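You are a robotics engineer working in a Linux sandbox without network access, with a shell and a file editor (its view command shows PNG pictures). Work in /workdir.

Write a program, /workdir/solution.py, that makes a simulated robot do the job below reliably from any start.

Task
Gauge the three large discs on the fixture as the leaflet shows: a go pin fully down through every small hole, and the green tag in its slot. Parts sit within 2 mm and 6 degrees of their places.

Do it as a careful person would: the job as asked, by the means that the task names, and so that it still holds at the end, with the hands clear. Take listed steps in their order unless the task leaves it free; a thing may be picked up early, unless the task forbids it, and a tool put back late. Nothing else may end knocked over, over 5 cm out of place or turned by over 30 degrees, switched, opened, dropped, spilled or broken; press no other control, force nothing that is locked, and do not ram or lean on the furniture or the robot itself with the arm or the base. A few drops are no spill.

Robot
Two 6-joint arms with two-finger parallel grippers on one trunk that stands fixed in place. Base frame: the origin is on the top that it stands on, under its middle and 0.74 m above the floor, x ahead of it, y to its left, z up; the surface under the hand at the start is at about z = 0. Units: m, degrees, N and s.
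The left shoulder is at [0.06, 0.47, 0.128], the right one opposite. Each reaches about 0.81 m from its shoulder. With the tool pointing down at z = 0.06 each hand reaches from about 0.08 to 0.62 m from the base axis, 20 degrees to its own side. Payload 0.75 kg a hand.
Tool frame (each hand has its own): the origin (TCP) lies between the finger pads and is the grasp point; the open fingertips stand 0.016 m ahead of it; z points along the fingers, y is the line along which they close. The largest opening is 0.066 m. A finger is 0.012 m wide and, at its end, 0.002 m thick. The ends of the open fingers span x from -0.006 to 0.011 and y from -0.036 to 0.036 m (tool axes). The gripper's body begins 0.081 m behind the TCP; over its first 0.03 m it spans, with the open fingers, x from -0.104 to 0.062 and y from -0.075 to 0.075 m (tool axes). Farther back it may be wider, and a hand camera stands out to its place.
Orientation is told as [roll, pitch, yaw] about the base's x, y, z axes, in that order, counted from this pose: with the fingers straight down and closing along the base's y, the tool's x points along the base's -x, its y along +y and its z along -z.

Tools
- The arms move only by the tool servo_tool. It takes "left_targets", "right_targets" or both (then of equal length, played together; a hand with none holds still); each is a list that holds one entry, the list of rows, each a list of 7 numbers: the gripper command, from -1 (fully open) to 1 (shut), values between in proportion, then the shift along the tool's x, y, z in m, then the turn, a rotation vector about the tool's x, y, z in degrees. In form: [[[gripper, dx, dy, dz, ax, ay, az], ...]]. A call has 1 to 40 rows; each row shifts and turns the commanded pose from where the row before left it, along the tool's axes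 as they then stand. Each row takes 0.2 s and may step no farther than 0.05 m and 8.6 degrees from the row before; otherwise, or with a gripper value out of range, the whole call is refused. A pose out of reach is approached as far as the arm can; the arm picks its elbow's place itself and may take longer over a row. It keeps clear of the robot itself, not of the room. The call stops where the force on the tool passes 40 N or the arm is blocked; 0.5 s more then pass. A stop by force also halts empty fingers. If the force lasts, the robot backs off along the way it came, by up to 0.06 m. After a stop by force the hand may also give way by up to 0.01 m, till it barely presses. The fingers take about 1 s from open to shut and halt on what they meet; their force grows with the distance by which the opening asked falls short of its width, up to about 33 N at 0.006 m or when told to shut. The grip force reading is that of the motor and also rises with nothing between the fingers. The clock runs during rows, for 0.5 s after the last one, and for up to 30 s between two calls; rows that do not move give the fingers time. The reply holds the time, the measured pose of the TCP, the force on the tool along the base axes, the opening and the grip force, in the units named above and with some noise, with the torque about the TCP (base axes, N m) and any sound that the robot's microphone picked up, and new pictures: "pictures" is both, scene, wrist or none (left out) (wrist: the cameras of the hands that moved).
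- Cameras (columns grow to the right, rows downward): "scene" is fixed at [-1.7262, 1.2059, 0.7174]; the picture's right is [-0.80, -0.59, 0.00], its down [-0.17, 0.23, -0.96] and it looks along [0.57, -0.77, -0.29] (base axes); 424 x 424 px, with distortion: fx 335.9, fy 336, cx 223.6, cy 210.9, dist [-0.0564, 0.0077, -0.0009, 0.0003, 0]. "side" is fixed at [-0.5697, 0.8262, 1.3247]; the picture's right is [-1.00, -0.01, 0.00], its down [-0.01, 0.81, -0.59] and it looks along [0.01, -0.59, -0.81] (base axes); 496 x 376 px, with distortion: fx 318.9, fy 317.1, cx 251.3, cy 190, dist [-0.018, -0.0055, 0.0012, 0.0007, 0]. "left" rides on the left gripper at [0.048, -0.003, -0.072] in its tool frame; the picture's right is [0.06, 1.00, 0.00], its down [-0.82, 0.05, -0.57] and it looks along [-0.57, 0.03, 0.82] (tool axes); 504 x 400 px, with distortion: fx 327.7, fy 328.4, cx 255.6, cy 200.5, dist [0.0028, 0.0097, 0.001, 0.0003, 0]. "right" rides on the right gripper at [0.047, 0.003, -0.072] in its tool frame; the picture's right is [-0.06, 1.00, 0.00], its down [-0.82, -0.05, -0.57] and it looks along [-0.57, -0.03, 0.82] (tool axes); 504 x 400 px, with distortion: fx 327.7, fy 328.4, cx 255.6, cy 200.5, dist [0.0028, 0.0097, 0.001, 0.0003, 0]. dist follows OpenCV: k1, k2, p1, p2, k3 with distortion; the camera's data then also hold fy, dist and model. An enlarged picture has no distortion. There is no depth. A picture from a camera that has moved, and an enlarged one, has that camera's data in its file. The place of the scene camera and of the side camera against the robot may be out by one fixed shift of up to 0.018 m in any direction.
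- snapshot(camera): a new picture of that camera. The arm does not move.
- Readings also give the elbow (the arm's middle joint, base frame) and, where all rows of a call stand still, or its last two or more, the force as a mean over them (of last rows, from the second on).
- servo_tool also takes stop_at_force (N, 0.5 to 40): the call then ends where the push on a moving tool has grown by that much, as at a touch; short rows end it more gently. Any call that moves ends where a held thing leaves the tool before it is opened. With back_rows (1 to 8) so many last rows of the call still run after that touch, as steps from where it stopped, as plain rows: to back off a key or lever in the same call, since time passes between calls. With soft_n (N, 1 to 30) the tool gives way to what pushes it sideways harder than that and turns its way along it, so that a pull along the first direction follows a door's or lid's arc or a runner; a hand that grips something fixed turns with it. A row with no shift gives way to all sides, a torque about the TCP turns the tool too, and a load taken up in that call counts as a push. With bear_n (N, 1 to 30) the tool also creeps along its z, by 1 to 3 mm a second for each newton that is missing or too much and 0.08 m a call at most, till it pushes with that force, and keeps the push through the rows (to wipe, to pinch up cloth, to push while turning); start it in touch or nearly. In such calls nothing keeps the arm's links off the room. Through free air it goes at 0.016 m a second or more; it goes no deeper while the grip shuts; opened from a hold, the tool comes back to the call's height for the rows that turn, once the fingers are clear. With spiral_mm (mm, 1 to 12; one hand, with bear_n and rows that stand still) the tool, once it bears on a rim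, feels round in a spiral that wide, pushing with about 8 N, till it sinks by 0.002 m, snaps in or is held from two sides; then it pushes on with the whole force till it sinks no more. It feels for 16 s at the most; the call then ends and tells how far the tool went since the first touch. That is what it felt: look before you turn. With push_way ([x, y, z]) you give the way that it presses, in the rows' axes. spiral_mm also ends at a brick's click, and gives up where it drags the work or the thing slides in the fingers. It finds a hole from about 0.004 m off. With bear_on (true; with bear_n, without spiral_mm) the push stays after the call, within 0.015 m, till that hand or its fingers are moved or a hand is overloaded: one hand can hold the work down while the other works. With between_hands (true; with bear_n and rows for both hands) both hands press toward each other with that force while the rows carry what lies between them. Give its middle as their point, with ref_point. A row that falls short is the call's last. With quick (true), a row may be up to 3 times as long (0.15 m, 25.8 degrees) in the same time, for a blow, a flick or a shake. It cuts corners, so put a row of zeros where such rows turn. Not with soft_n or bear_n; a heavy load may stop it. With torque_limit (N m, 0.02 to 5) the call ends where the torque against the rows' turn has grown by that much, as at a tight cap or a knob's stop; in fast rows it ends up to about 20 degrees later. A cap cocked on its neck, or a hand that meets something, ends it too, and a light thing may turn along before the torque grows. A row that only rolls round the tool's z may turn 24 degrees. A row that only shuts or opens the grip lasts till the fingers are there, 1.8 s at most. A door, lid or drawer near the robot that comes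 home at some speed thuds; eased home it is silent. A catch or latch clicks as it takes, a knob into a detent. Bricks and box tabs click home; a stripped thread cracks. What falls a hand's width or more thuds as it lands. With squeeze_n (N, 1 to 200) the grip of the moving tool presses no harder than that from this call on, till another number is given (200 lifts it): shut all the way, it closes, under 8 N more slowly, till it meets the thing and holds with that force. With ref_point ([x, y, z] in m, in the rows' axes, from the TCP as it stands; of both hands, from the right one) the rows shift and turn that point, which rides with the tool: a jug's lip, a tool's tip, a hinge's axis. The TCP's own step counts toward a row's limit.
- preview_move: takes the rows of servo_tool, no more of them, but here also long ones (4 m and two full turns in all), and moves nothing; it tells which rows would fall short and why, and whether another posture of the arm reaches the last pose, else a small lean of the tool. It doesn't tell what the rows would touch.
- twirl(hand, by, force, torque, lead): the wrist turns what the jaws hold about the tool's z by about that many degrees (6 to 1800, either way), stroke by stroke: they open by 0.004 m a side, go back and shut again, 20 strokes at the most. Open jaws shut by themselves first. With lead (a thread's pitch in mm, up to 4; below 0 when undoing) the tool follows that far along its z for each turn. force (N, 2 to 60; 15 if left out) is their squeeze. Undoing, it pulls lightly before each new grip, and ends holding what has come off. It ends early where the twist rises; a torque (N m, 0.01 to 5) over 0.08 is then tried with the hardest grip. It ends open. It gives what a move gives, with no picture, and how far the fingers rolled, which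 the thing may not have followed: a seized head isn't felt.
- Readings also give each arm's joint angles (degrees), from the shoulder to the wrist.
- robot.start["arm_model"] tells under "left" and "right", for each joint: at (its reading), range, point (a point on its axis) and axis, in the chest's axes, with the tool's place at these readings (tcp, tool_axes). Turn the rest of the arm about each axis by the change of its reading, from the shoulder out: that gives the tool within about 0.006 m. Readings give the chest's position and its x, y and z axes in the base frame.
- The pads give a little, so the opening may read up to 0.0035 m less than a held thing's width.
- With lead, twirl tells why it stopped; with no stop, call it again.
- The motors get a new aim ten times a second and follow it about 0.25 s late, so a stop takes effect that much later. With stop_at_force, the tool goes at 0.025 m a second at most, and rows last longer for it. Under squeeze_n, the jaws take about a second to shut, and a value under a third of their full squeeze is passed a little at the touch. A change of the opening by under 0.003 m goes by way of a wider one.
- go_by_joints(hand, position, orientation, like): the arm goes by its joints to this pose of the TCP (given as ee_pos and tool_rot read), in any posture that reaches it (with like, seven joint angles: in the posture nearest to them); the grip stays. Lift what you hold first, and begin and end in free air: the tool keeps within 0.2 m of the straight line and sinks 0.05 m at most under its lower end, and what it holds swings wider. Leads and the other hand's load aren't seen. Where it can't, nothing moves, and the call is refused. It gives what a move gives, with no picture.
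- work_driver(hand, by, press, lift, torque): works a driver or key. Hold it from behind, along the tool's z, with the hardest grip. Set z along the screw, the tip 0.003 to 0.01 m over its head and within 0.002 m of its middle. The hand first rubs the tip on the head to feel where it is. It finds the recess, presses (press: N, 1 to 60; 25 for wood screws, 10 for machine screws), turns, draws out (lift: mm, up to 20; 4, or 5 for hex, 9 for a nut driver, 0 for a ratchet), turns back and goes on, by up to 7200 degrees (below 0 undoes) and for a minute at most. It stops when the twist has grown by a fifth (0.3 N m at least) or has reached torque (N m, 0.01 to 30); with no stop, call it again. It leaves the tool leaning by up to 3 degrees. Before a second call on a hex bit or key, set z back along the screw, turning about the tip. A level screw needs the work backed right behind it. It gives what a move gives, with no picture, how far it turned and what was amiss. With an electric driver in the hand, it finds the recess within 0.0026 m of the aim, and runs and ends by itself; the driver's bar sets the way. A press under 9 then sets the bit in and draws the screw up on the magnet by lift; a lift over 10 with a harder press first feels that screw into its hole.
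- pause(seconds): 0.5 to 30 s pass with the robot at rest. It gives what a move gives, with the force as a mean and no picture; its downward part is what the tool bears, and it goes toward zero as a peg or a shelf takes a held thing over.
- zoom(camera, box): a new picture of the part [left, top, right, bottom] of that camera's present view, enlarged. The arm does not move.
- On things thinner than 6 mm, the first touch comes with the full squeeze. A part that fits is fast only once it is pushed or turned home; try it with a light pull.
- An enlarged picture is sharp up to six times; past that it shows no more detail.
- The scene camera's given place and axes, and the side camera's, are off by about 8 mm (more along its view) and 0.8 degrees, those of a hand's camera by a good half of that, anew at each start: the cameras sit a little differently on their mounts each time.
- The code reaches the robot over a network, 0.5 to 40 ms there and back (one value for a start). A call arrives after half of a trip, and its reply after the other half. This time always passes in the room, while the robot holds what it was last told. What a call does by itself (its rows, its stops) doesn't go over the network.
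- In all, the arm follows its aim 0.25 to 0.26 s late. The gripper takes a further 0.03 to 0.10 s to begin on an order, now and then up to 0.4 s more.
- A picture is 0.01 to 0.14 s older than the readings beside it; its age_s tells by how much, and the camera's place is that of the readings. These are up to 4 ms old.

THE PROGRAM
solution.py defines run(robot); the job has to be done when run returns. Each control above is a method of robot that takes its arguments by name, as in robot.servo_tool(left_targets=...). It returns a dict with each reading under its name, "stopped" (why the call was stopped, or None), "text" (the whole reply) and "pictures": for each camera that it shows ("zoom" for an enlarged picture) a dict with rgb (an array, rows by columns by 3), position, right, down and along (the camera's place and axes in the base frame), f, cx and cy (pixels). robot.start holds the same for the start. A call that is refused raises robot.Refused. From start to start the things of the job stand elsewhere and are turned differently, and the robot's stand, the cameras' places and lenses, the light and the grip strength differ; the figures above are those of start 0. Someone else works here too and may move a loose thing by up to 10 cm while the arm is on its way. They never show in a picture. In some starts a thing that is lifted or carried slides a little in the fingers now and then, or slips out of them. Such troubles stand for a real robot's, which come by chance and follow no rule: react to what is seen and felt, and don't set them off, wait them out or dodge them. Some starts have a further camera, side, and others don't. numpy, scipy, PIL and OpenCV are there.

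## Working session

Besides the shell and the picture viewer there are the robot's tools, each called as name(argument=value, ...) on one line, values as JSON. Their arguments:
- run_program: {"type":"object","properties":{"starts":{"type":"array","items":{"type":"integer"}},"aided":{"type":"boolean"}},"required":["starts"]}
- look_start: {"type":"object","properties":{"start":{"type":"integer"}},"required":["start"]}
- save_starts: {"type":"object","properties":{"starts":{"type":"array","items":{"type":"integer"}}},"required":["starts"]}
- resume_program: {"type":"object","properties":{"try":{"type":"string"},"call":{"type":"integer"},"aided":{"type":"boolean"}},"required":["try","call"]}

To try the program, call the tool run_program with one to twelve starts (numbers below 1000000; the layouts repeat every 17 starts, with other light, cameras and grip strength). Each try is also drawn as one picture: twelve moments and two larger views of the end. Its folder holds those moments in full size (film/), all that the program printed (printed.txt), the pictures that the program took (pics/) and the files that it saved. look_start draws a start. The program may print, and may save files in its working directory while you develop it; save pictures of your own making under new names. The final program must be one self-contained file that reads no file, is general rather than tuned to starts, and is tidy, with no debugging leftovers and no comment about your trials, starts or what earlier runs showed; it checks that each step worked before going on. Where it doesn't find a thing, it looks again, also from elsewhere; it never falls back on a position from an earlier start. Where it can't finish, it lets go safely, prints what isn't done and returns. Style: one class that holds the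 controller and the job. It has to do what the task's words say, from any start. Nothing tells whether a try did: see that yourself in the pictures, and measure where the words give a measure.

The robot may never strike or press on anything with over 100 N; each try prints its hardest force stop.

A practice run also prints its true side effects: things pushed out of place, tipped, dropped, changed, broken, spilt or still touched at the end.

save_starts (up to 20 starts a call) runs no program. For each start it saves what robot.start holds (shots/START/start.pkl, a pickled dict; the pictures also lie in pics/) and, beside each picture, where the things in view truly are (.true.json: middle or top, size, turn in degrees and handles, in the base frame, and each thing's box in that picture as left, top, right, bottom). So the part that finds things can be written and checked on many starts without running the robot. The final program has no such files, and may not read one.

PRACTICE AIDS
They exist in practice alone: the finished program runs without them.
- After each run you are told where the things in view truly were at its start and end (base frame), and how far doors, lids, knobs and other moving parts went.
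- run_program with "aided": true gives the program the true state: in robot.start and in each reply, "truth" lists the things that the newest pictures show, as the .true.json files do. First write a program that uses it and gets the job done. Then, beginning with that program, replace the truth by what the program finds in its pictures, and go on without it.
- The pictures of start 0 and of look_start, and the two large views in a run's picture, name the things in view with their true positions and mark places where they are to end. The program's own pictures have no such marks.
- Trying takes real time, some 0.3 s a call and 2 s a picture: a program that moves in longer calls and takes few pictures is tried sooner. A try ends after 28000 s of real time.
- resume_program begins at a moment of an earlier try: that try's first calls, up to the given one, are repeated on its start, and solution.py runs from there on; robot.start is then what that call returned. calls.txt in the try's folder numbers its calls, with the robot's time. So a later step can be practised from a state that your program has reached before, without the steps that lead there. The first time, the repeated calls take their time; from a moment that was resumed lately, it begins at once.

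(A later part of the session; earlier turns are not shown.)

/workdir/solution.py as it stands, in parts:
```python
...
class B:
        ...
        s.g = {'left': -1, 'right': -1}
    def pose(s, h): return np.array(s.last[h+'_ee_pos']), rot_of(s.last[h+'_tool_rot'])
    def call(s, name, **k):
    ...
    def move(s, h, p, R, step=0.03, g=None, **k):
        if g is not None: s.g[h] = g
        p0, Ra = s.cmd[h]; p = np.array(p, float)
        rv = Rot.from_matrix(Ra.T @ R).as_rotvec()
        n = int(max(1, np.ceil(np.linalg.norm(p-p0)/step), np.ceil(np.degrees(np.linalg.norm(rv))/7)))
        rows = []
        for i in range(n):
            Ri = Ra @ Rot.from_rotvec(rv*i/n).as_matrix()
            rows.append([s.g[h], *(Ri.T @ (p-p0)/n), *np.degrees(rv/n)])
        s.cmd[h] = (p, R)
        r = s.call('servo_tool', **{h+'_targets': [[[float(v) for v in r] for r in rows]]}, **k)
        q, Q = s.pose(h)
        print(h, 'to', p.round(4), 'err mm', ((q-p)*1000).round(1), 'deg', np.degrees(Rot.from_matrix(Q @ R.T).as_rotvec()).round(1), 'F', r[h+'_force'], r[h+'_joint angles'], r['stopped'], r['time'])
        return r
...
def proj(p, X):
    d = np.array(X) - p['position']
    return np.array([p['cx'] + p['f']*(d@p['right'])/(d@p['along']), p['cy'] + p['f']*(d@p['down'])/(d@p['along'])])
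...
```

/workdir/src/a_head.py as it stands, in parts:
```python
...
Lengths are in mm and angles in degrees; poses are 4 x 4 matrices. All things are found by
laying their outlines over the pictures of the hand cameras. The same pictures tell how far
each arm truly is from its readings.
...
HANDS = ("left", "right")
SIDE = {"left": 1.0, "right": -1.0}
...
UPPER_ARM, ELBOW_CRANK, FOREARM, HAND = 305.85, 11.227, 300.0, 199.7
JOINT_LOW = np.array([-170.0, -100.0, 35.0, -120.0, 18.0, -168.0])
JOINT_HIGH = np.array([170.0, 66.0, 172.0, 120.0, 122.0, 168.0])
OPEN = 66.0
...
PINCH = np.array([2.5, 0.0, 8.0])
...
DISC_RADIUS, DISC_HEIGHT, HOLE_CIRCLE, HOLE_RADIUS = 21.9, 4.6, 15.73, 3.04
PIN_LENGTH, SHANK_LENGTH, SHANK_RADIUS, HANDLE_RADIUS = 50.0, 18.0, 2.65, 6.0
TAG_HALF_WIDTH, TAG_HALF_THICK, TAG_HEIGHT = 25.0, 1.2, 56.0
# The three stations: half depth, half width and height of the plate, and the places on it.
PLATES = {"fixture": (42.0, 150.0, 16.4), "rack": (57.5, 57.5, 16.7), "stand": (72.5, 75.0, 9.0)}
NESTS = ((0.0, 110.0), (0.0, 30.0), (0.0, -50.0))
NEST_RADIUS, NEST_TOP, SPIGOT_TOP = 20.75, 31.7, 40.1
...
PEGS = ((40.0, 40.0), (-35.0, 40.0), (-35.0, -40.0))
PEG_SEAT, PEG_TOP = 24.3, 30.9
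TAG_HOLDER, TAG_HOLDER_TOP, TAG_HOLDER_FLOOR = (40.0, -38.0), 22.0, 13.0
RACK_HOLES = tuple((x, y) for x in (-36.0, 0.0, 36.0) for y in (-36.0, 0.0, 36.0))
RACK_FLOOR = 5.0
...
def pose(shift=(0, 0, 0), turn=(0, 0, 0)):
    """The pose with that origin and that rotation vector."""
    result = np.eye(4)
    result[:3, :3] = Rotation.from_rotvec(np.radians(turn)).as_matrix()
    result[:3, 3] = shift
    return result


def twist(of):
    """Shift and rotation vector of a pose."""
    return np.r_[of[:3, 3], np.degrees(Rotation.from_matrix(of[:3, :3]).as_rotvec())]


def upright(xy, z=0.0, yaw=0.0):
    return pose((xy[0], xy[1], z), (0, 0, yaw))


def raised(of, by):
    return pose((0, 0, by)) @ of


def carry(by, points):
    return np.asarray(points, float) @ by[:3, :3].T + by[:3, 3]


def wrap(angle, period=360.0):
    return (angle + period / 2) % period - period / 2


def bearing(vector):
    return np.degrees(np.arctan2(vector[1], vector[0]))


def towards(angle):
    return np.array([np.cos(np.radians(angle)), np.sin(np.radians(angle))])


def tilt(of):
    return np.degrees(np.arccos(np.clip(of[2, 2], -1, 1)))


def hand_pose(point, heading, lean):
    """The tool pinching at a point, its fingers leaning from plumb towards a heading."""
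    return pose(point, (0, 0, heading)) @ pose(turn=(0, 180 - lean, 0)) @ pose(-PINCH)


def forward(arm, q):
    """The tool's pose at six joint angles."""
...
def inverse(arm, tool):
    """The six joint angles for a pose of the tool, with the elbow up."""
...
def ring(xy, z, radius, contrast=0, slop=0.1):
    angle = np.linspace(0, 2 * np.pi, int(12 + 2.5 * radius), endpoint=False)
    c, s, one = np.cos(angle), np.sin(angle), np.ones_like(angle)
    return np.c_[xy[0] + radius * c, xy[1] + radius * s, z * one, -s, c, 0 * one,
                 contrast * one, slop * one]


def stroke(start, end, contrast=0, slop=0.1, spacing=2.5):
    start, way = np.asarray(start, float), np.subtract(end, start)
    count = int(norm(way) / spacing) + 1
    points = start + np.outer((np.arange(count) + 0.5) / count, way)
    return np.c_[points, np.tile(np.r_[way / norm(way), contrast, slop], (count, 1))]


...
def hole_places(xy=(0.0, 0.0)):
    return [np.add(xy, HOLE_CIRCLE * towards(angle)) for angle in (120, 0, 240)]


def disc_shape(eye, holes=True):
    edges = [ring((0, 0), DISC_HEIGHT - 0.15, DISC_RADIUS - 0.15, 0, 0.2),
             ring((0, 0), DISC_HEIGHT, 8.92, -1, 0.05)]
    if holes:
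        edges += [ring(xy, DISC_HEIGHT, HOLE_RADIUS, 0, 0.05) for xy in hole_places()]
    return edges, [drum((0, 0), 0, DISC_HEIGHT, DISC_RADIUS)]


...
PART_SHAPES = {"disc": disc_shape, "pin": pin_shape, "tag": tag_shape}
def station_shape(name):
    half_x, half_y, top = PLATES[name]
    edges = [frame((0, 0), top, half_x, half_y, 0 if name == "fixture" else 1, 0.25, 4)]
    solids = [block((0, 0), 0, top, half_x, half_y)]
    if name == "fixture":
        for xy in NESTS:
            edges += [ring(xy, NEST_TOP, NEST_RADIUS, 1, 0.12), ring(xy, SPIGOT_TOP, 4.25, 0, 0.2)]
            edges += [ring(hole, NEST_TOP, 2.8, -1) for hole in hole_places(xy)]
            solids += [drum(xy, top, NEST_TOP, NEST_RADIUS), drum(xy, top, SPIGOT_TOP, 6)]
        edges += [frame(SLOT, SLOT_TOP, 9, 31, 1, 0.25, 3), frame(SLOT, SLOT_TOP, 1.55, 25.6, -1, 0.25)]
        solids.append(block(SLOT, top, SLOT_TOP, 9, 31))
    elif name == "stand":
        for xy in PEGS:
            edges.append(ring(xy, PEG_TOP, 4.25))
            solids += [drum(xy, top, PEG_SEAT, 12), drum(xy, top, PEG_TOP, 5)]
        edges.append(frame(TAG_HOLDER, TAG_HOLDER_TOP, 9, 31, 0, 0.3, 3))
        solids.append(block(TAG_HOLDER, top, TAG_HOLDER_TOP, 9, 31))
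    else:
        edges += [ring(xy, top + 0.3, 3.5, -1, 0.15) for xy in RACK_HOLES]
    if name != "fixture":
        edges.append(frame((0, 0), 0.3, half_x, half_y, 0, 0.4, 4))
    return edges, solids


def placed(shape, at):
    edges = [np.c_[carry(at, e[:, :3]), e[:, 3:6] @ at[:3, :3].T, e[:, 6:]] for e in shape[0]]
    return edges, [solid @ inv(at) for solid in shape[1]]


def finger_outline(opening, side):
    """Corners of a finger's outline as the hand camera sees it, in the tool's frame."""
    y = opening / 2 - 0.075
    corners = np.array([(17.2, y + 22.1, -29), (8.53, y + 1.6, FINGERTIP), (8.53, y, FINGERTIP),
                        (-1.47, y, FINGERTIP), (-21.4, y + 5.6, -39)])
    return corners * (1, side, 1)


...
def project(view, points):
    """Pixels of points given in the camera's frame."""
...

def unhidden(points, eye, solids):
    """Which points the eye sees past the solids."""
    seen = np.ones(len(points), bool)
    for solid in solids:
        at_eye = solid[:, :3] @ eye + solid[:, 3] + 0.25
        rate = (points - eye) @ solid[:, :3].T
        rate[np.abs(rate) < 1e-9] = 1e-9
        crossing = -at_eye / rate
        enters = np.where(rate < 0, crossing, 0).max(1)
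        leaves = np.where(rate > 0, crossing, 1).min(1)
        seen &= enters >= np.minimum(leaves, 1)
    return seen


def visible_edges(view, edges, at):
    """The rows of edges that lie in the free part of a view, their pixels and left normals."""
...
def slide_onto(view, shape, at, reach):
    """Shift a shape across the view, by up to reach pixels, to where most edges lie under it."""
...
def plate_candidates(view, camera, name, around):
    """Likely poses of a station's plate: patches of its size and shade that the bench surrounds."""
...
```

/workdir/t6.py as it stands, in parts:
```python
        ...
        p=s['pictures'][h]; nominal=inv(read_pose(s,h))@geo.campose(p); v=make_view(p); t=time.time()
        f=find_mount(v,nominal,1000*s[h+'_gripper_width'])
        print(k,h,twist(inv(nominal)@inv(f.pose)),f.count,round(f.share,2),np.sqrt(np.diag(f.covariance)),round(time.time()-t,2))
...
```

View /workdir/my/a.png

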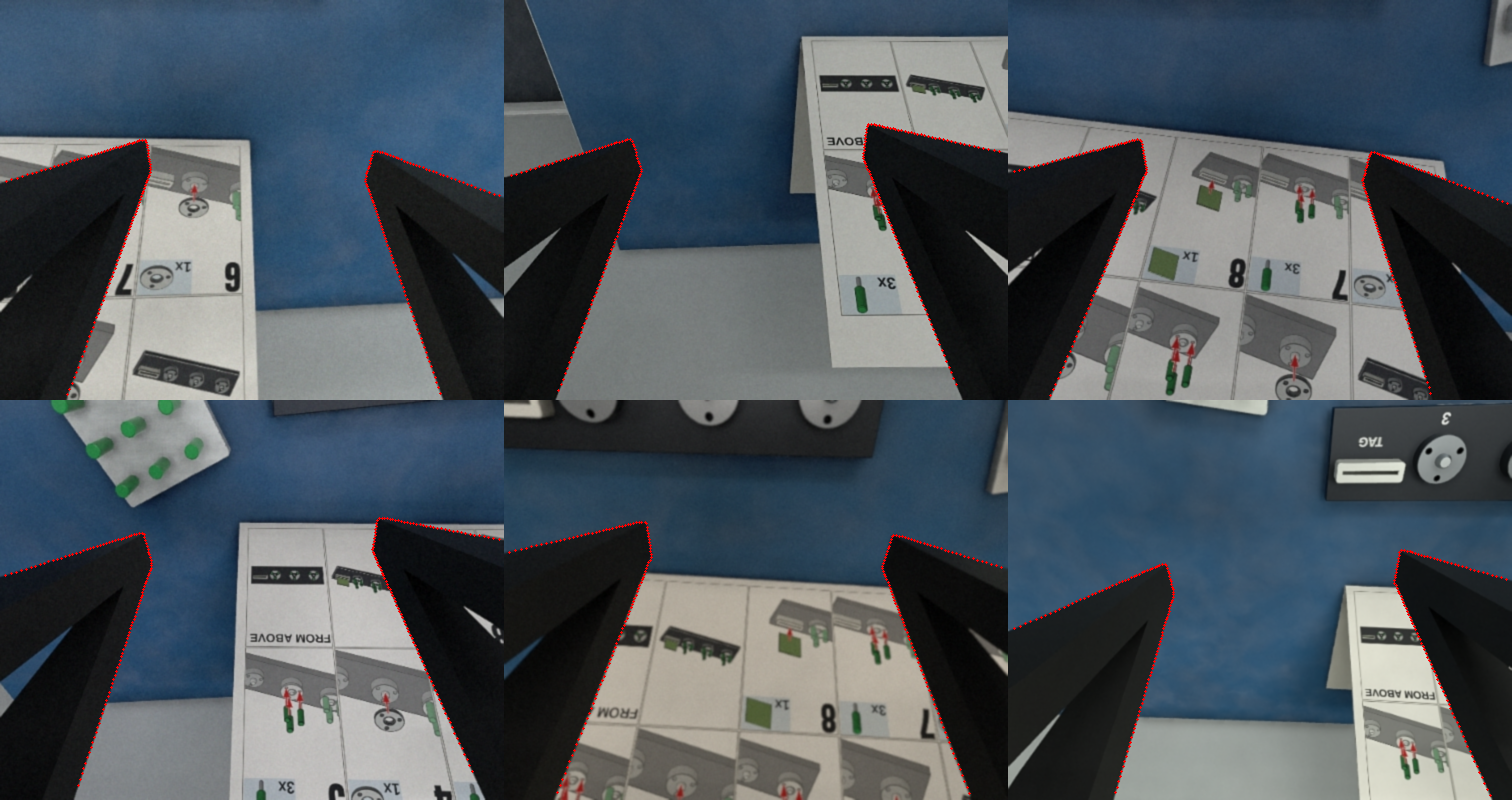

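```bash
cd /workdir && cat > src/b_job.py <<'EOF'


# ---------------------------------------------------------------- the job

# How each part is held: the point pinched, the opening on the way there, the lean liked
# best, and the turn after which the part looks the same again.
GRIPS = {
    "disc": SimpleNamespace(height=5.0, back=0.0, width=2 * DISC_RADIUS, opening=62.0, lean=5, period=120),
    "pin": SimpleNamespace(height=36.0, back=0.0, width=2 * HANDLE_RADIUS, opening=26.0, lean=20, period=10),
    "tag": SimpleNamespace(height=38.0, back=13.0, width=2 * TAG_HALF_THICK, opening=24.0, lean=20, period=180),
}
DETOUR = np.array([-0.6, -1.6, -1.2, 1.2, -1.2, 1.2])
WOBBLE = np.array([1.2, 1.2, 1.2, 0.5, 0.5, 0.5])
TRAVEL_HEIGHT = 135.0
SEARCH_POINTS = {"stand": ((190, 300), (80, 280), (300, 320), (280, 440), (200, 180)),
                 "rack": ((200, -290), (80, -280), (310, -300), (280, -440), (200, -180)),
                 "fixture": ((210, 0), (130, 0), (290, 0), (210, 90), (210, -90))}


def read_pose(reading, hand):
    tool = pose(1000 * np.array(reading[hand + "_ee_pos"]))
    tool[:3, :3] = Rotation.from_euler("xyz", reading[hand + "_tool_rot"], True).as_matrix() * (-1, 1, -1)
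    return tool


def strain(arm, tool):
    """A cost that passes 1 where a joint is at its limit or the hand near the robot's pole or foot."""
    q = inverse(arm, tool)
    body = carry(tool, [(x, y, -90) for x, y in ((0, 75), (0, -75), (-104, 30), (-104, -30), (62, 0))]
                 + [(0, 0, -HAND)])
    from_pole = norm(body[:, :2], axis=1).min() - 35
    from_foot = norm(body - np.minimum(arm.shoulder, np.c_[np.full((6, 2), np.inf), body[:, 2]]), axis=1).min() - 85
    room = np.r_[(q - JOINT_LOW) / 6, (JOINT_HIGH - q) / 6, from_pole / 10, from_foot / 10]
    return np.exp(-room).sum()


class GaugeJob:
    """Controls both arms and does the job."""

    def __init__(self, robot):
        self.robot = robot
        self.reading = robot.start
        self.state = np.zeros(39)
        self.doubt = np.diag(np.r_[np.tile(np.r_[[2.5] * 6, [5.0] * 3, WOBBLE], 2), [100.0] * 9] ** 2)
        self.arms = [SimpleNamespace(name=hand, shoulder=np.array([60, SIDE[hand] * 470, 128.0]),
                                     states=np.arange(15) + 15 * index, aim=read_pose(robot.start, hand),
                                     trim=np.zeros(6), opening=OPEN, mount=None, held=None)
                     for index, hand in enumerate(HANDS)]
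        self.fixture, self.rack, self.stand = (
            SimpleNamespace(name=name, states=np.arange(3) + 30 + 3 * index) for index, name in enumerate(PLATES))
        supply = ([("disc", self.stand, upright(xy, PEG_SEAT)) for xy in PEGS]
                  + [("pin", self.rack, upright(xy, RACK_FLOOR)) for xy in RACK_HOLES]
                  + [("tag", self.stand, upright(TAG_HOLDER, TAG_HOLDER_FLOOR))])
        self.parts = [SimpleNamespace(kind=kind, home=home, pose=at, turn_known=False)
                      for kind, home, at in supply]

    # ------------------------------------------------------------ where things truly are

    def tool(self, arm, state=None):
        error = (self.state if state is None else state)[arm.states]
        q = inverse(arm, read_pose(self.reading, arm.name))
        return pose(error[6:9]) @ forward(arm, q + error[:6]) @ pose(error[9:12], error[12:])

    def joints_for(self, arm, tool):
        """The joint readings at which the tool truly has that pose."""
        error = self.state[arm.states]
        return inverse(arm, pose(-error[6:9]) @ tool @ inv(pose(error[9:12], error[12:]))) - error[:6]

    def camera(self, arm, state=None):
        return self.tool(arm, state) @ arm.mount

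    def place_of(self, station, state=None):
        x, y, yaw = (self.state if state is None else state)[station.states]
        return upright((x, y), 0, yaw)

    def width(self, arm):
        return 1000 * self.reading[arm.name + "_gripper_width"]

    def forget(self, arm, travel):
        """The farther an arm has moved, the less the last picture tells about its error."""
        kept = np.exp(-(travel + 2.0) / 150)
        joints, local = arm.states[:6], arm.states[9:]
        self.state[local] *= kept
        self.doubt[local] *= kept
        self.doubt[:, local] *= kept
        self.doubt[local, local] += (1 - kept ** 2) * WOBBLE ** 2
        self.doubt[joints, joints] += (1 - kept) * 0.05 ** 2

    def learn(self, arm, station, fit, pivot):
        """Kalman step: take in the pose at which the hand camera has seen a station."""
        def miss(state):
            return twist(inv(fit.pose @ pivot) @ inv(self.camera(arm, state)) @ self.place_of(station, state) @ pivot)
        noise = fit.covariance + np.diag([0.05] * 3 + [0.08] * 3) ** 2
        state = self.state
        for _ in range(3):
            error, rates = miss(state), np.zeros((6, len(state)))
            for index in np.r_[arm.states, station.states]:
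                rates[:, index] = (miss(state + 0.01 * np.eye(len(state))[index]) - error) / 0.01
            gain = self.doubt @ rates.T @ inv(rates @ self.doubt @ rates.T + noise)
            state = self.state - gain @ (error + rates @ (self.state - state))
        rest = np.eye(len(state)) - gain @ rates
        self.state, self.doubt = state, rest @ self.doubt @ rest.T + gain @ noise @ gain.T

    # ------------------------------------------------------------ moving

    def drive(self, arm, aims, **options):
        """Play one row for each commanded pose. Tells why the call was stopped, if it was."""
        for first in range(0, len(aims), 40):
            rows, before = [], read_pose(self.reading, arm.name)
            for aim in aims[first:first + 40]:
                step = twist(inv(arm.aim) @ aim)
                shift, turn = step[:3].round(1), step[3:].round(2)
                arm.aim = arm.aim @ pose(shift, turn)
                rows.append(np.r_[1 - 2 * arm.opening / OPEN, shift / 1000, turn].tolist())
            self.reading = self.robot.servo_tool(**{arm.name + "_targets": [rows]}, **options)
            after = read_pose(self.reading, arm.name)
            self.forget(arm, norm(twist(inv(before) @ after) * (1, 1, 1, 3, 3, 3)))
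            if self.reading["stopped"] or options or norm(after[:3, 3] - arm.aim[:3, 3]) > 35:
                arm.aim = after
            if self.reading["stopped"]:
                break
        return self.reading["stopped"]

    def aim_for(self, arm, tool):
        return forward(arm, self.joints_for(arm, tool) + arm.trim)

    def glide(self, arm, aims, pace=35.0, rest=1, **options):
        """Go through commanded poses in straight lines."""
        path = [arm.aim]
        for aim in aims:
            start = path[-1]
            step = twist(inv(start) @ aim)
            count = int(max(norm(step[:3]) / pace, norm(step[3:]) / 8)) + 1
            path += [start @ pose(*np.split(step * (k + 1) / count, 2)) for k in range(count)]
        return self.drive(arm, path[1:] + path[-1:] * rest, **options)

    def move(self, arm, *tools, **how):
        return self.glide(arm, [self.aim_for(arm, tool) for tool in tools], **how)

    def shift(self, arm, *ways, **how):
        """Shift the commanded pose by each of these ways from where it is now."""
        return self.glide(arm, [pose(way) @ arm.aim for way in ways], **how)

    def travel(self, arm, goal):
        """Go to a pose over the top of all things."""
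        ends = [raised(end, max(TRAVEL_HEIGHT - end[2, 3], 0)) for end in (self.tool(arm), goal)]
        return self.move(arm, *ends, goal)

    def settle(self, arm, goal, within, point=PINCH, tries=6):
        """Land on a pose until a point of the tool is within (level, upright, turn) of its place.

        Every joint arrives from the same side each time, so that its friction repeats."""
        for attempt in range(tries):
            tool = self.tool(arm)
            off = carry(tool, point) - carry(goal, point)
            errors = np.array([norm(off[:2]), abs(off[2]), norm(twist(inv(goal) @ tool)[3:])])
            if np.all(errors < np.array(within) * (1 + attempt / tries)):
                return True
            q = self.joints_for(arm, goal)
            if self.drive(arm, [forward(arm, q + arm.trim + share * DETOUR)
                                for share in (0.5, 1, 1, 0.66, 0.33, 0, 0)]):
                return False
            short = q - inverse(arm, read_pose(self.reading, arm.name))
            arm.trim = np.clip(arm.trim + max(0.8 / (attempt + 1), 0.35) * short, -5, 5)
        return False

    def set_fingers(self, arm, opening):
        arm.opening = opening
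        self.drive(arm, [arm.aim] * 2)

    def park(self, arm):
        self.travel(arm, hand_pose((215, SIDE[arm.name] * 410, 190), -SIDE[arm.name] * 30, 0))

    # ------------------------------------------------------------ looking

    def fit_mount(self, arm):
        """Find from the outline of the open fingers how the camera sits on the hand."""
        picture = self.robot.snapshot(camera=arm.name)["pictures"][arm.name]
        told = pose(1000 * np.array(picture["position"]))
        told[:3, :3] = Rotation.from_matrix(np.c_[picture["right"], picture["down"], picture["along"]]).as_matrix()
        told = inv(read_pose(self.reading, arm.name)) @ told
        outlines = [finger_outline(self.width(arm), side) for side in (1, -1)]
        shape = [stroke(a, b, 0, 0.02, 1.0) for corners in outlines for a, b in zip(corners, corners[1:])], []
        view = make_view(picture)
        starts = [slide_onto(view, shape, raised(inv(told), depth), 40) for depth in range(-12, 13, 6)]
        fit = max((fit_shape([view], shape, at, [6, 6, 8, 0.5, 0.5, 0.5], told, (10, 5, 3, 2), inv(told))
                   for at in starts), key=lambda fit: fit.share)
        arm.mount = inv(fit.pose)
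        return fit.share > 0.8

    def views(self, arm, focus=None, radius=32.0):
        """The hand camera's picture and, with a point to focus on, an enlarged one round it."""
        views = [make_view(self.robot.snapshot(camera=arm.name)["pictures"][arm.name])]
        if focus is not None:
            point = carry(inv(self.camera(arm)), focus)
            size = np.array(views[0].free.shape[::-1])
            half = size * np.clip(radius * views[0].focal[0] / max(point[2], 1) / size[0], 0.1, 0.4)
            middle = np.clip(project(views[0], point), half, size - half)
            box = np.r_[middle - half, middle + half].round().astype(int).tolist()
            views.append(make_view(self.robot.zoom(camera=arm.name, box=box)["pictures"]["zoom"]))
        for view in views:
            for side in (1, -1):
                corners = finger_outline(self.width(arm), side)
                corners = np.vstack([corners, corners[-1] + (-25, 0, -25), corners[-1] + (-25, side * 90, -25),
                                     corners[0] + (5, side * 50, 0)])
                cover(view, carry(inv(arm.mount), corners))
        return views

    def part_shape(self, part, at):
        edges, solids = PART_SHAPES[part.kind](inv(at)[:3, 3])
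        return edges[:2] if part.kind == "disc" and not part.turn_known else edges, solids

    def scene(self, arm, station, at, without=None):
        """The shape of a station with its parts; what the hand holds may hide it."""
        edges, solids = station_shape(station.name)
        for part in self.parts:
            if part is not without and part.home is station:
                shape = placed(self.part_shape(part, at @ part.pose), part.pose)
                edges, solids = edges + shape[0], solids + shape[1]
            elif part is not without and part is arm.held:
                seen = inv(arm.mount) @ part.pose
                solids += [solid - (0, 0, 0, 1.2) for solid in placed(self.part_shape(part, seen), inv(at) @ seen)[1]]
        return edges, solids

    def fit_station(self, arm, station, views, at, reach=0):
        """Fit a station from a first guess. Gives the fit and the pivot of its covariance."""
        if reach:
            at = slide_onto(views[0], self.scene(arm, station, at), at, reach)
        pivot = inv(at) @ inv(arm.mount) @ pose((0, 0, 30))
        doubt = [8.0] * 3 + [4.0] * 3 if reach else [3.0] * 3 + [1.2] * 3
        rough = fit_shape(views[:1], self.scene(arm, station, at), at, doubt, pivot,
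                          (12, 8, 4) if reach else (8, 4)).pose
        return fit_shape(views, self.scene(arm, station, rough), rough, doubt, pivot, (3, 2), at), pivot

    def track(self, arm, station, views):
        """Find a station near where it is expected and learn from that."""
        at = inv(self.camera(arm)) @ self.place_of(station)
        fit, pivot = max((self.fit_station(arm, station, views, at, reach) for reach in (0, 30)),
                         key=lambda found: found[0].count * found[0].share)
        if fit.share < 0.45 or fit.count < 40:
            return False
        self.learn(arm, station, fit, pivot)
        return True

    def viewpoint(self, arm, target, distance, heading=None):
        """A comfortable pose from which the hand camera sees a point between and over the fingertips."""
        radial = bearing(target - arm.shoulder)
        options = []
        for lean in range(-20, 35, 5):
            for turn in (radial + np.arange(-60, 61, 20) if heading is None else [heading]):
                tool = hand_pose((0, 0, 0), turn, lean)
                tool = pose(target - carry(tool @ arm.mount, (0, -0.15 * distance, distance))) @ tool
                options.append((strain(arm, tool) + lean / 100 + abs(turn - radial) / 500, tool))
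        return min(options, key=lambda option: option[0])[1]

    def find(self, arm, station):
        """Search the bench for a station."""
        points = list(SEARCH_POINTS[station.name])
        for _ in range(10):
            xy = points.pop(0)
            self.travel(arm, self.viewpoint(arm, np.r_[xy, 15.0], 310))
            views, camera = self.views(arm), self.camera(arm)
            guesses = plate_candidates(views[0], camera, station.name, xy)
            fits = [self.fit_station(arm, station, views, inv(camera) @ guess, 24) for guess in guesses]
            if fits:
                fit, pivot = max(fits, key=lambda found: found[0].count * found[0].share)
                place = camera @ fit.pose
                if fit.share > 0.55 and fit.count > 200 and tilt(place) < 12:
                    self.state[station.states] = (*place[:2, 3], bearing(place[:, 0]))
                    self.doubt[station.states, station.states] += 100.0 ** 2
                    self.learn(arm, station, fit, pivot)
                    return
                if norm(guesses[0][:2, 3] - xy) > 30 and isinstance(xy, tuple):
                    points.insert(0, guesses[0][:2, 3])
            if not points:
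                break
        raise RuntimeError(f"the {station.name} was not found")

    def fit_disc(self, arm, part, views):
        """Measure how a disc lies on its peg or nest. Gives the share of its edges that fit."""
        station = inv(self.camera(arm)) @ self.place_of(part.home)
        solids = self.scene(arm, part.home, station, part)[1]
        turns = (0,) if part.turn_known else range(0, 120, 10)
        fits = []
        for turn in turns:
            guess = part.pose @ pose(turn=(0, 0, turn))
            edges, own = disc_shape(None)
            fits.append(fit_shape(views, (edges, own + placed(([], solids), inv(guess))[1]), station @ guess,
                                  [0.5, 0.5, 0.2, 0.3, 0.3, 6], reaches=(5, 3, 2)))
        fit = max(fits, key=lambda fit: fit.count)
        if fit.share > 0.55:
            part.pose, part.turn_known = inv(station) @ fit.pose, True
        return fit.share

    def fit_held(self, arm, views):
        """Measure how the held part sits in the fingers."""
        part = arm.held
        at = inv(arm.mount) @ part.pose
        pivot = inv(part.pose) @ pose(PINCH)
        fit = fit_shape(views, self.part_shape(part, at), at, [1.5, 1, 1.5, 3, 4, 3], pivot, (8, 5, 3))
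        fit = fit_shape(views, self.part_shape(part, fit.pose), fit.pose, [1.5, 1, 1.5, 3, 4, 3], pivot, (3, 2), at)
        if fit.share > 0.5:
            part.pose = arm.mount @ fit.pose
        return fit.share > 0.5

    # ------------------------------------------------------------ handling the parts

    def best_turn(self, arm, kind, in_hand, seat):
        """The cost and the pose of a seat, turned as suits the arm, for a part held so."""
        options, fixture = [], self.place_of(self.fixture)
        for turn in range(0, 360, GRIPS[kind].period):
            turned = seat @ pose(turn=(0, 0, turn))
            tool = fixture @ turned @ inv(in_hand)
            heading = bearing(tool[:, 1]) - 90
            askew = wrap(heading - (bearing(tool[:3, 3] - arm.shoulder) - SIDE[arm.name] * 90) / 2)
            if abs(askew) <= 90:
                options.append((strain(arm, tool) + strain(arm, raised(tool, 60)) + (askew / 80) ** 2, turned))
        return min(options, key=lambda option: option[0])

    def plan_grip(self, arm, part, seat):
        """The tool's pose in the part's frame that suits both the pick and the seat."""
        style, options = GRIPS[part.kind], []
        source = self.place_of(part.home) @ part.pose
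        for lean in range(0, 50, 5):
            placing = None
            for heading in ((-90, 90) if part.kind == "tag" else range(-180, 180, 10)):
                grip = hand_pose((*(-style.back * towards(heading)), style.height), heading, lean)
                tool = source @ grip
                askew = wrap(bearing(tool[:, 1]) - 90 - bearing(tool[:3, 3] - arm.shoulder))
                if abs(askew) > 100:
                    continue
                if placing is None or part.kind != "pin":
                    placing = self.best_turn(arm, part.kind, inv(grip), seat)[0]
                options.append((2 * strain(arm, tool) + placing + (askew / 130) ** 2
                                + ((lean - style.lean) / 30) ** 2, grip))
        return min(options, key=lambda option: option[0])[1]

    def pick(self, arm, part, seat):
        style, station = GRIPS[part.kind], part.home

        def source():
            return self.place_of(station) @ part.pose

        arm.opening = OPEN
        grip = self.plan_grip(arm, part, seat)
        self.travel(arm, raised(source() @ grip, 70))
        views = self.views(arm)
        if not self.track(arm, station, views):
            raise RuntimeError("lost")
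        if part.kind == "disc":
            self.fit_disc(arm, part, views)
        arm.opening = style.opening
        clear = {"disc": 18, "pin": 32, "tag": 36}[part.kind]
        self.move(arm, raised(source() @ grip, clear))
        self.settle(arm, raised(source() @ grip, clear), (2, 4, 2))
        self.track(arm, station, self.views(arm))
        self.move(arm, source() @ grip, pace=12)
        self.track(arm, station, self.views(arm))
        self.settle(arm, source() @ grip, (1, 1, 1))
        views = self.views(arm, carry(source(), (0, 0, 0.6 * style.height)), 36)
        self.track(arm, station, views)
        self.set_fingers(arm, 0)
        self.track(arm, station, self.views(arm))
        part.pose, part.home, arm.held = inv(self.tool(arm)) @ source(), arm, part
        self.shift(arm, (0, 0, 25), pace=6, rest=0)
        self.shift(arm, (0, 0, 50))
        self.fit_held(arm, self.views(arm, carry(self.tool(arm) @ part.pose, (0, 0, 0.4 * style.height))))

    def hover(self, arm, seat, gap, within):
        """Bring the held part over its seat, look, and correct until it is there."""
        part = arm.held
        for _ in range(5):
            views = self.views(arm, carry(self.tool(arm) @ part.pose, (0, 0, 0)))
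            self.fit_held(arm, views)
            self.track(arm, self.fixture, views)
            before = self.reading
            self.settle(arm, raised(self.place_of(self.fixture) @ seat @ inv(part.pose), gap), within,
                        part.pose[:3, 3], 10)
            if self.reading is before:
                break

    def get_ready(self):
        for arm in self.arms:
            self.park(arm)
            self.fit_mount(arm)
        left, right = self.arms
        self.find(right, self.rack)
        self.park(right)
        self.find(left, self.fixture)
        self.find(left, self.stand)
        self.travel(left, self.viewpoint(left, carry(self.place_of(self.stand), (-10, 10, 30)), 200))
        views = self.views(left)
        self.track(left, self.stand, views)
        for part in self.parts[:3]:
            self.fit_disc(left, part, views)
EOF
python3 - <<'EOF'
import re
p='/workdir/src/a_head.py'; s=open(p).read()
s=s.replace('''def unhidden(points''','''def cover(view, corners):
    """Mark a polygon, given in the camera's frame, and a margin round it as not free."""
    polygon = [project(view, corners).round().astype(np.int32)]
    cv2.fillPoly(view.free, polygon, 0)
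    cv2.polylines(view.free, polygon, True, 0, int(4 + view.focal[0] / 100))


def unhidden(points''')
s=s.replace('''def disc_shape(eye, holes=True):''','''def disc_shape(eye):''').replace('''    if holes:
        edges += [ring(xy, DISC_HEIGHT, HOLE_RADIUS, 0, 0.05) for xy in hole_places()]''','''    edges += [ring(xy, DISC_HEIGHT, HOLE_RADIUS, 0, 0.05) for xy in hole_places()]''')
s=s.replace('"rack": (57.5, 57.5, 16.7)','"rack": (57.5, 57.5, 16.5)').replace("ring(xy, top + 0.3, 3.5, -1, 0.15)","ring(xy, top + 0.3, 3.3, -1, 0.15)").replace("-120.0, 18.0, -168.0","-120.0, 12.0, -168.0")
open(p,'w').write(s)
EOF
cat > src/c_dev.py <<'EOF'


# ======== development wrapper (not part of the final program)
import copy, os, pickle, sys, traceback
np.set_printoptions(suppress=True, linewidth=220, precision=2)
DEV = SimpleNamespace(log=[], notes=[], n=0, job=None, looks=[], fits=[], pic=0)


def note(*a):
    DEV.notes.append(f"[{DEV.n} p{DEV.pic}] " + " ".join(str(np.round(x, 2)) if isinstance(x, (float, np.ndarray)) else str(x) for x in a))


class Recorder:
    def __init__(s, robot):
        s.robot, s.start, s.Refused = robot, robot.start, robot.Refused
        DEV.log.append({k: v for k, v in robot.start.items() if k != "pictures"})

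    def __getattr__(s, name):
        def call(**k):
            r = getattr(s.robot, name)(**k)
            DEV.n += 1
            d = dict(r); d["call"] = (name, k); d["pictures"] = {}
            for c, p in (r.get("pictures") or {}).items():
                DEV.pic += 1
                p["id"] = DEV.pic
                d["pictures"][c] = {a: b for a, b in p.items() if a != "rgb"}
            f = sys._getframe(1); st = []
            while f and f.f_code.co_name != "run":
                st.append(f.f_code.co_name); f = f.f_back
            d["stack"] = st[::-1]
            if DEV.job: d["aims"] = {a.name: a.aim for a in DEV.job.arms}
            DEV.log.append(d)
            if r.get("stopped"): note("STOPPED", st[::-1], r["stopped"])
            for line in r.get("text", "").splitlines():
                if "sound" in line or "heard" in line: note("SOUND", line)
            return r
        return call


_make_view, _fit_shape = make_view, fit_shape


def make_view(p):
    v = _make_view(p); v.id = p.get("id"); return v


def fit_shape(views, shape, *a, **k):
    r = _fit_shape(views, shape, *a, **k); r.views, r.shape = views, shape; DEV.last = r; return r


def keep(tag, fit):
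    e = np.vstack(fit.shape[0]); e = e[unhidden(e[:, :3], inv(fit.pose)[:3, 3], fit.shape[1])]
    for v in fit.views:
        DEV.fits.append((v.id, tag, visible_edges(v, e, fit.pose)[1].astype(np.float32)))


def spy(name):
    def deco(after):
        old = getattr(GaugeJob, name, None)
        if old:
            def spied(self, *a, **k):
                return after(self, lambda: old(self, *a, **k), *a, **k)
            setattr(GaugeJob, name, spied)
    return deco


@spy("views")
def _(self, go, arm, *a, **k):
    v = go()
    DEV.looks.append(dict(ids=[x.id for x in v], arm=arm.name, call=DEV.n, free=[cv2.imencode(".png", x.free)[1] for x in v],
                          job=copy.deepcopy({k: x for k, x in self.__dict__.items() if k not in ("robot", "reading")}),
                          reading={k: x for k, x in self.reading.items() if k != "pictures"}))
    return v


@spy("learn")
def _(self, go, arm, station, fit, pivot):
    a = twist(inv(fit.pose @ pivot) @ inv(self.camera(arm)) @ self.place_of(station) @ pivot)
    r = go(); keep(station.name, fit)
    note("  see", arm.name, station.name, fit.count, float(fit.share), "innov", a, "sd", np.sqrt(np.diag(fit.covariance))[[0, 2, 4]], "at", self.state[station.states])
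    return r


@spy("track")
def _(self, go, arm, station, *a, **k):
    r = go()
    if not r: note("  TRACK FAILED", station.name, DEV.last.count, float(DEV.last.share)); keep("failed", DEV.last)
    return r


@spy("fit_held")
def _(self, go, arm, *a, **k):
    part = arm.held; a = part.pose; r = go(); keep("held", DEV.last); P = pose(PINCH)
    note("  held", part.kind, r, DEV.last.count, float(DEV.last.share), "moved", twist(inv(P) @ part.pose @ inv(a) @ P), "foot", part.pose[:3, 3], "axis", part.pose[:3, 2] * 57.3, "w", self.width(arm))
    return r


@spy("fit_disc")
def _(self, go, arm, part, *a, **k):
    r = go(); note("  disc", r, twist(part.pose)); keep("part", DEV.last); return r


@spy("settle")
def _(self, go, arm, goal, within, point=PINCH, *a, **k):
    n = DEV.n; e0 = carry(self.tool(arm), point) - carry(goal, point); r = go(); t = self.tool(arm)
    note("  settle", r, DEV.n - n, "from", e0, "to", carry(t, point) - carry(goal, point), twist(t @ inv(goal))[3:], "trim", arm.trim)
    return r


@spy("set_fingers")
def _(self, go, arm, opening, *a, **k):
    r = go(); note("  fingers", opening, self.width(arm), self.reading[arm.name + "_gripper_force"]); return r


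@spy("plan_grip")
def _(self, go, arm, part, seat, *a, **k):
    g = go()
    if g is not None:
        t = self.place_of(part.home) @ part.pose @ g
        note("PLAN", part.kind, "lean", float(180 - tilt(g)), "heading", float(bearing(t[:, 1]) - 90), "q", inverse(arm, t), "strain", float(strain(arm, t)))
    return g


def run(robot):
    DEV.job = job = GaugeJob(Recorder(robot))
    try:
        experiment(job)
    except Exception:
        note(traceback.format_exc()); print(traceback.format_exc()[-600:])
    finally:
        open("notes.txt", "w").write("\n".join(DEV.notes) + "\n")
        pickle.dump(dict(log=DEV.log, looks=DEV.looks, fits=DEV.fits), open("log.pkl", "wb"))
        print("calls", DEV.n, "pictures", DEV.pic, "time", job.reading["time"])
EOF
cat > src/e1.py <<'EOF'


def experiment(self):
    self.get_ready()
    left, right = self.arms
    F = lambda: self.place_of(self.fixture)
    disc = self.parts[0]; seat = upright(NESTS[0], NEST_TOP)
    self.pick(left, disc, seat)
    seat = self.best_turn(left, "disc", disc.pose, seat)[1]
    self.travel(left, raised(F() @ seat @ inv(disc.pose), 45))
    self.hover(left, seat, 13, (0.7, 1.5, 0.6))
    self.shift(left, (0, 0, -15), pace=3)
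    views = self.views(left, carry(F() @ seat, (0, 0, 0))); self.fit_held(left, views); self.track(left, self.fixture, views)
    note("disc at", twist(inv(F() @ seat) @ self.tool(left) @ disc.pose), self.reading["left_force"])
    self.set_fingers(left, 60)
    disc.home, disc.pose, left.held = self.fixture, seat, None
    self.shift(left, (0, 0, 40))
    views = self.views(left, carry(F() @ seat, (0, 0, 0))); self.track(left, self.fixture, views); self.fit_disc(left, disc, views)
    self.park(left)
    pins = sorted(self.parts[3:12], key=lambda p: norm(carry(self.place_of(self.rack), p.pose[:3, 3]) - right.shoulder))
    pin = pins[0]; seat = upright(hole_places(NESTS[0])[0], NEST_TOP + DISC_HEIGHT)
    self.pick(right, pin, seat)
    seat = self.best_turn(right, "pin", pin.pose, seat)[1]
    self.travel(right, raised(F() @ seat @ inv(pin.pose), 45))
    self.hover(right, seat, 15, (2, 3, 1))
    self.hover(right, seat, 4, (0.5, 1.5, 0.8))
    for k in range(3):
        self.shift(right, (0, 0, -8), pace=2)
        views = self.views(right, carry(F() @ seat, (0, 0, 0))); self.track(right, self.fixture, views)
        note("pin at", twist(inv(F() @ seat) @ self.tool(right) @ pin.pose), self.reading["right_force"])
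        if (inv(F() @ seat) @ self.tool(right) @ pin.pose)[2, 3] > -1 and k == 1: break
EOF
cat > mk.sh <<'EOF'
#!/bin/sh
cat src/a_head.py src/b_job.py src/c_dev.py src/$1.py > solution.py && python3 -m py_compile solution.py
EOF
chmod +x mk.sh; ./mk.sh e1
cat > fake.py <<'EOF'
# smoke test with a robot that follows its rows exactly and shows one fixed picture
import pickle, os, numpy as np
src=open('solution.py').read(); os.makedirs('/tmp/fk',exist_ok=True)
s=pickle.load(open('shots/5/start.pkl','rb')); os.chdir('/tmp/fk'); exec(src)
class R:
    start=s; Refused=KeyError
    def __init__(r): r.t={h:read_pose(s,h) for h in HANDS}; r.last=dict(s,pictures={})
    def servo_tool(r,**k):
        o=dict(r.last)
        for h in HANDS:
            for row in k.get(h+'_targets',[[]])[0]:
                assert norm(row[1:4])<=.05 and norm(row[4:])<=8.6,row
                r.t[h]=r.t[h]@pose(np.array(row[1:4])*1000,row[4:])
            o[h+'_ee_pos']=r.t[h][:3,3]/1000; o[h+'_tool_rot']=Rotation.from_matrix(r.t[h][:3,:3]*(-1,1,-1)).as_euler('xyz',True)
        r.last=o; return o
    def snapshot(r,camera): return dict(pictures={camera:dict(s['pictures'][camera])})
    def zoom(r,camera,box): return dict(pictures={'zoom':dict(s['pictures'][camera])})
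def find(self,arm,st):
    self.travel(arm, self.viewpoint(arm, np.r_[SEARCH_POINTS[st.name][0], 15.0], 310)); print(st.name,self.tool(arm)[:3,3],180-tilt(self.tool(arm)),inverse(arm,self.tool(arm)))
    self.state[st.states]={'fixture':(308,-10,0),'stand':(249,292,7),'rack':(332,-298,-9)}[st.name]
GaugeJob.find=find
_t=GaugeJob.track; GaugeJob.track=lambda *a:_t(*a) or True
run(R()); print(open('notes.txt').read()[-3000:])
EOF
python3 fake.py
```

```text
rack [ 309.8  -462.33  301.01] 20.00115143412168 [ 17.57 -22.31 100.67 -20.22  99.38 -98.28]
fixture [267.49 336.62 273.71] 10.000900493064165 [ 37.36 -15.61  98.44  -5.92 105.31 -36.1 ]
stand [145.06 617.47 299.15] 14.999101596878546 [-42.42 -36.25 109.41 -15.48 104.96 -99.28]
calls 72 pictures 41 time 0.0
  -57.08] w 65.9
[27 p13]   TRACK FAILED fixture 4 0.03
[28 p13]   settle True 1 from [ 0.03 -0.   32.05] to [-0.04  0.02 -0.01] [-0.  0.  0.] trim [-0.    0.   -0.01 -0.    0.   -0.01]
[30 p15]   held disc False 0 0.0 moved [ 0. -0.  0.  0.  0.  0.] foot [ 2.95 -0.   12.95] axis [ -4.99   0.   -57.08] w 65.9
[30 p15]   TRACK FAILED fixture 4 0.04
[30 p15]   settle True 0 from [-0.04  0.02 -0.01] to [-0.04  0.02 -0.01] [-0.  0.  0.] trim [-0.    0.   -0.01 -0.    0.   -0.01]
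[33 p17]   held disc False 0 0.0 moved [ 0. -0.  0.  0.  0.  0.] foot [ 2.95 -0.   12.95] axis [ -4.99   0.   -57.08] w 65.9
[33 p17]   TRACK FAILED fixture 4 0.04
[33 p17] disc at [-0.04  0.01 -1.97 -0.    0.    0.  ] [1.0, -0.3, 0.3]
[34 p17]   fingers 60 65.9 0.1
[37 p19]   TRACK FAILED fixture 4 0.03
[37 p19]   disc 0.0 [  0.  110.   31.7   0.    0.    0. ]
[38 p19] PLAN pin lean 30.0 heading 71.0 q [ 13.08 -13.05 147.9   44.79  36.96 -92.53] strain 0.03
[40 p20]   TRACK FAILED rack 0 0.0
[41 p20]   settle True 0 from [-0.05 -0.02 -0.02] to [-0.05 -0.02 -0.02] [-0. -0.  0.] trim [0. 0. 0. 0. 0. 0.]
[42 p21]   TRACK FAILED rack 0 0.0
[44 p22]   TRACK FAILED rack 0 0.0
[44 p22]   settle True 0 from [-0.05 -0.03 -0.01] to [-0.05 -0.03 -0.01] [-0. -0.  0.] trim [0. 0. 0. 0. 0. 0.]
[46 p24]   TRACK FAILED rack 0 0.0
[47 p24]   fingers 0 65.9 0.0
[48 p25]   TRACK FAILED rack 0 0.0
[52 p27]   held pin False 0 0.0 moved [-0.  0.  0.  0.  0.  0.] foot [20.46 -0.04 39.19] axis [-28.65  -0.   -49.62] w 65.9
[55 p29]   held pin False 0 0.0 moved [-0.  0.  0.  0.  0.  0.] foot [20.46 -0.04 39.19] axis [-28.65  -0.   -49.62] w 65.9
[55 p29]   TRACK FAILED fixture 0 0.0
[56 p29]   settle True 1 from [ 0.01  0.03 30.01] to [0.03 0.03 0.02] [ 0.  0. -0.] trim [ 0.   -0.01  0.01  0.   -0.01 -0.  ]
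[58 p31]   held pin False 0 0.0 moved [-0.  0.  0.  0.  0.  0.] foot [20.46 -0.04 39.19] axis [-28.65  -0.   -49.62] w 65.9
[58 p31]   TRACK FAILED fixture 0 0.0
[58 p31]   settle True 0 from [0.03 0.03 0.02] to [0.03 0.03 0.02] [ 0.  0. -0.] trim [ 0.   -0.01  0.01  0.   -0.01 -0.  ]
[60 p33]   held pin False 0 0.0 moved [-0.  0.  0.  0.  0.  0.] foot [20.46 -0.04 39.19] axis [-28.65  -0.   -49.62] w 65.9
[60 p33]   TRACK FAILED fixture 0 0.0
[61 p33]   settle True 1 from [ 0.03  0.03 11.02] to [-0.07 -0.07  0.01] [-0. -0.  0.] trim [-0.    0.01 -0.02  0.    0.    0.  ]
[63 p35]   held pin False 0 0.0 moved [-0.  0.  0.  0.  0.  0.] foot [20.46 -0.04 39.19] axis [-28.65  -0.   -49.62] w 65.9
[63 p35]   TRACK FAILED fixture 0 0.0
[63 p35]   settle True 0 from [-0.07 -0.07  0.01] to [-0.07 -0.07  0.01] [-0. -0.  0.] trim [-0.    0.01 -0.02  0.    0.    0.  ]
[66 p37]   TRACK FAILED fixture 0 0.0
[66 p37] pin at [-0.07 -0.09 -3.97 -0.   -0.    0.  ] [-1.0, -0.2, -0.4]
[69 p39]   TRACK FAILED fixture 0 0.0
[69 p39] pin at [ -0.07  -0.1  -11.95  -0.    -0.     0.  ] [-1.0, -0.2, -0.4]
[72 p41]   TRACK FAILED fixture 0 0.0
[72 p41] pin at [ -0.07  -0.11 -19.92  -0.    -0.     0.  ] [-1.0, -0.2, -0.4]
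```

run_program(starts=[1])

```text
start 1: the program ran to its end; ended at 96 s after 90 calls; force stops 0; side effects: hg pin2 is still touched; picture: runs/007_start1/film.png
truly, at the start (base frame, m): gauged tag middle [0.31, 0.251, 0.041], turned -76.0 degrees; large flange disc middle [0.219, 0.308, 0.027], turned -24.0 degrees; go pin middle [0.275, -0.323, 0.03], turned -68.0 degrees; large flange disc middle [0.238, 0.231, 0.027], turned 39.0 degrees; go pin middle [0.282, -0.242, 0.03], turned -68.0 degrees; go pin middle [0.295, -0.276, 0.03], turned -68.0 degrees; go pin middle [0.308, -0.309, 0.03], turned -68.0 degrees; go pin middle [0.315, -0.229, 0.03], turned -68.0 degrees; go pin middle [0.328, -0.263, 0.03], turned -68.0 degrees; go pin middle [0.342, -0.296, 0.03], turned -68.0 degrees; leaflet middle [0.513, -0.001, 0.133], turned -95.0 degrees; gauge fixture middle [0.258, -0.01, 0.02], turned -90.0 degrees; pin rack middle [0.295, -0.276, 0.009], turned -68.0 degrees; disc stand middle [0.262, 0.278, 0.016], turned -76.0 degrees
truly, at the end (base frame, m): gauged tag middle [0.309, 0.253, 0.041], turned -75.0 degrees; large flange disc middle [0.217, 0.308, 0.027], turned -23.0 degrees; go pin middle [0.25, 0.114, 0.044], turned -59.0 degrees; large flange disc middle [0.237, 0.231, 0.027], turned 40.0 degrees; large flange disc middle [0.258, 0.1, 0.035], turned -120.0 degrees; gauge fixture middle [0.258, -0.01, 0.02], turned -90.0 degrees; disc stand middle [0.261, 0.279, 0.016], turned -75.0 degrees; leaflet middle [0.513, -0.001, 0.133], turned -95.0 degrees; thumb nut middle [0.328, 0.605, 0.008], turned -90.0 degrees; gearbox cover middle [0.233, 0.635, 0.008], turned -86.0 degrees; thumb nut middle [0.328,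 0.67, 0.008], turned -90.0 degrees; pin rack middle [0.292, -0.278, 0.009], turned -70.0 degrees; ring gear middle [0.228, 0.78, 0.009], turned -84.0 degrees; ring gear middle [0.328, 0.78, 0.009], turned -98.0 degrees
calls 90 pictures 46 time 95.7
```

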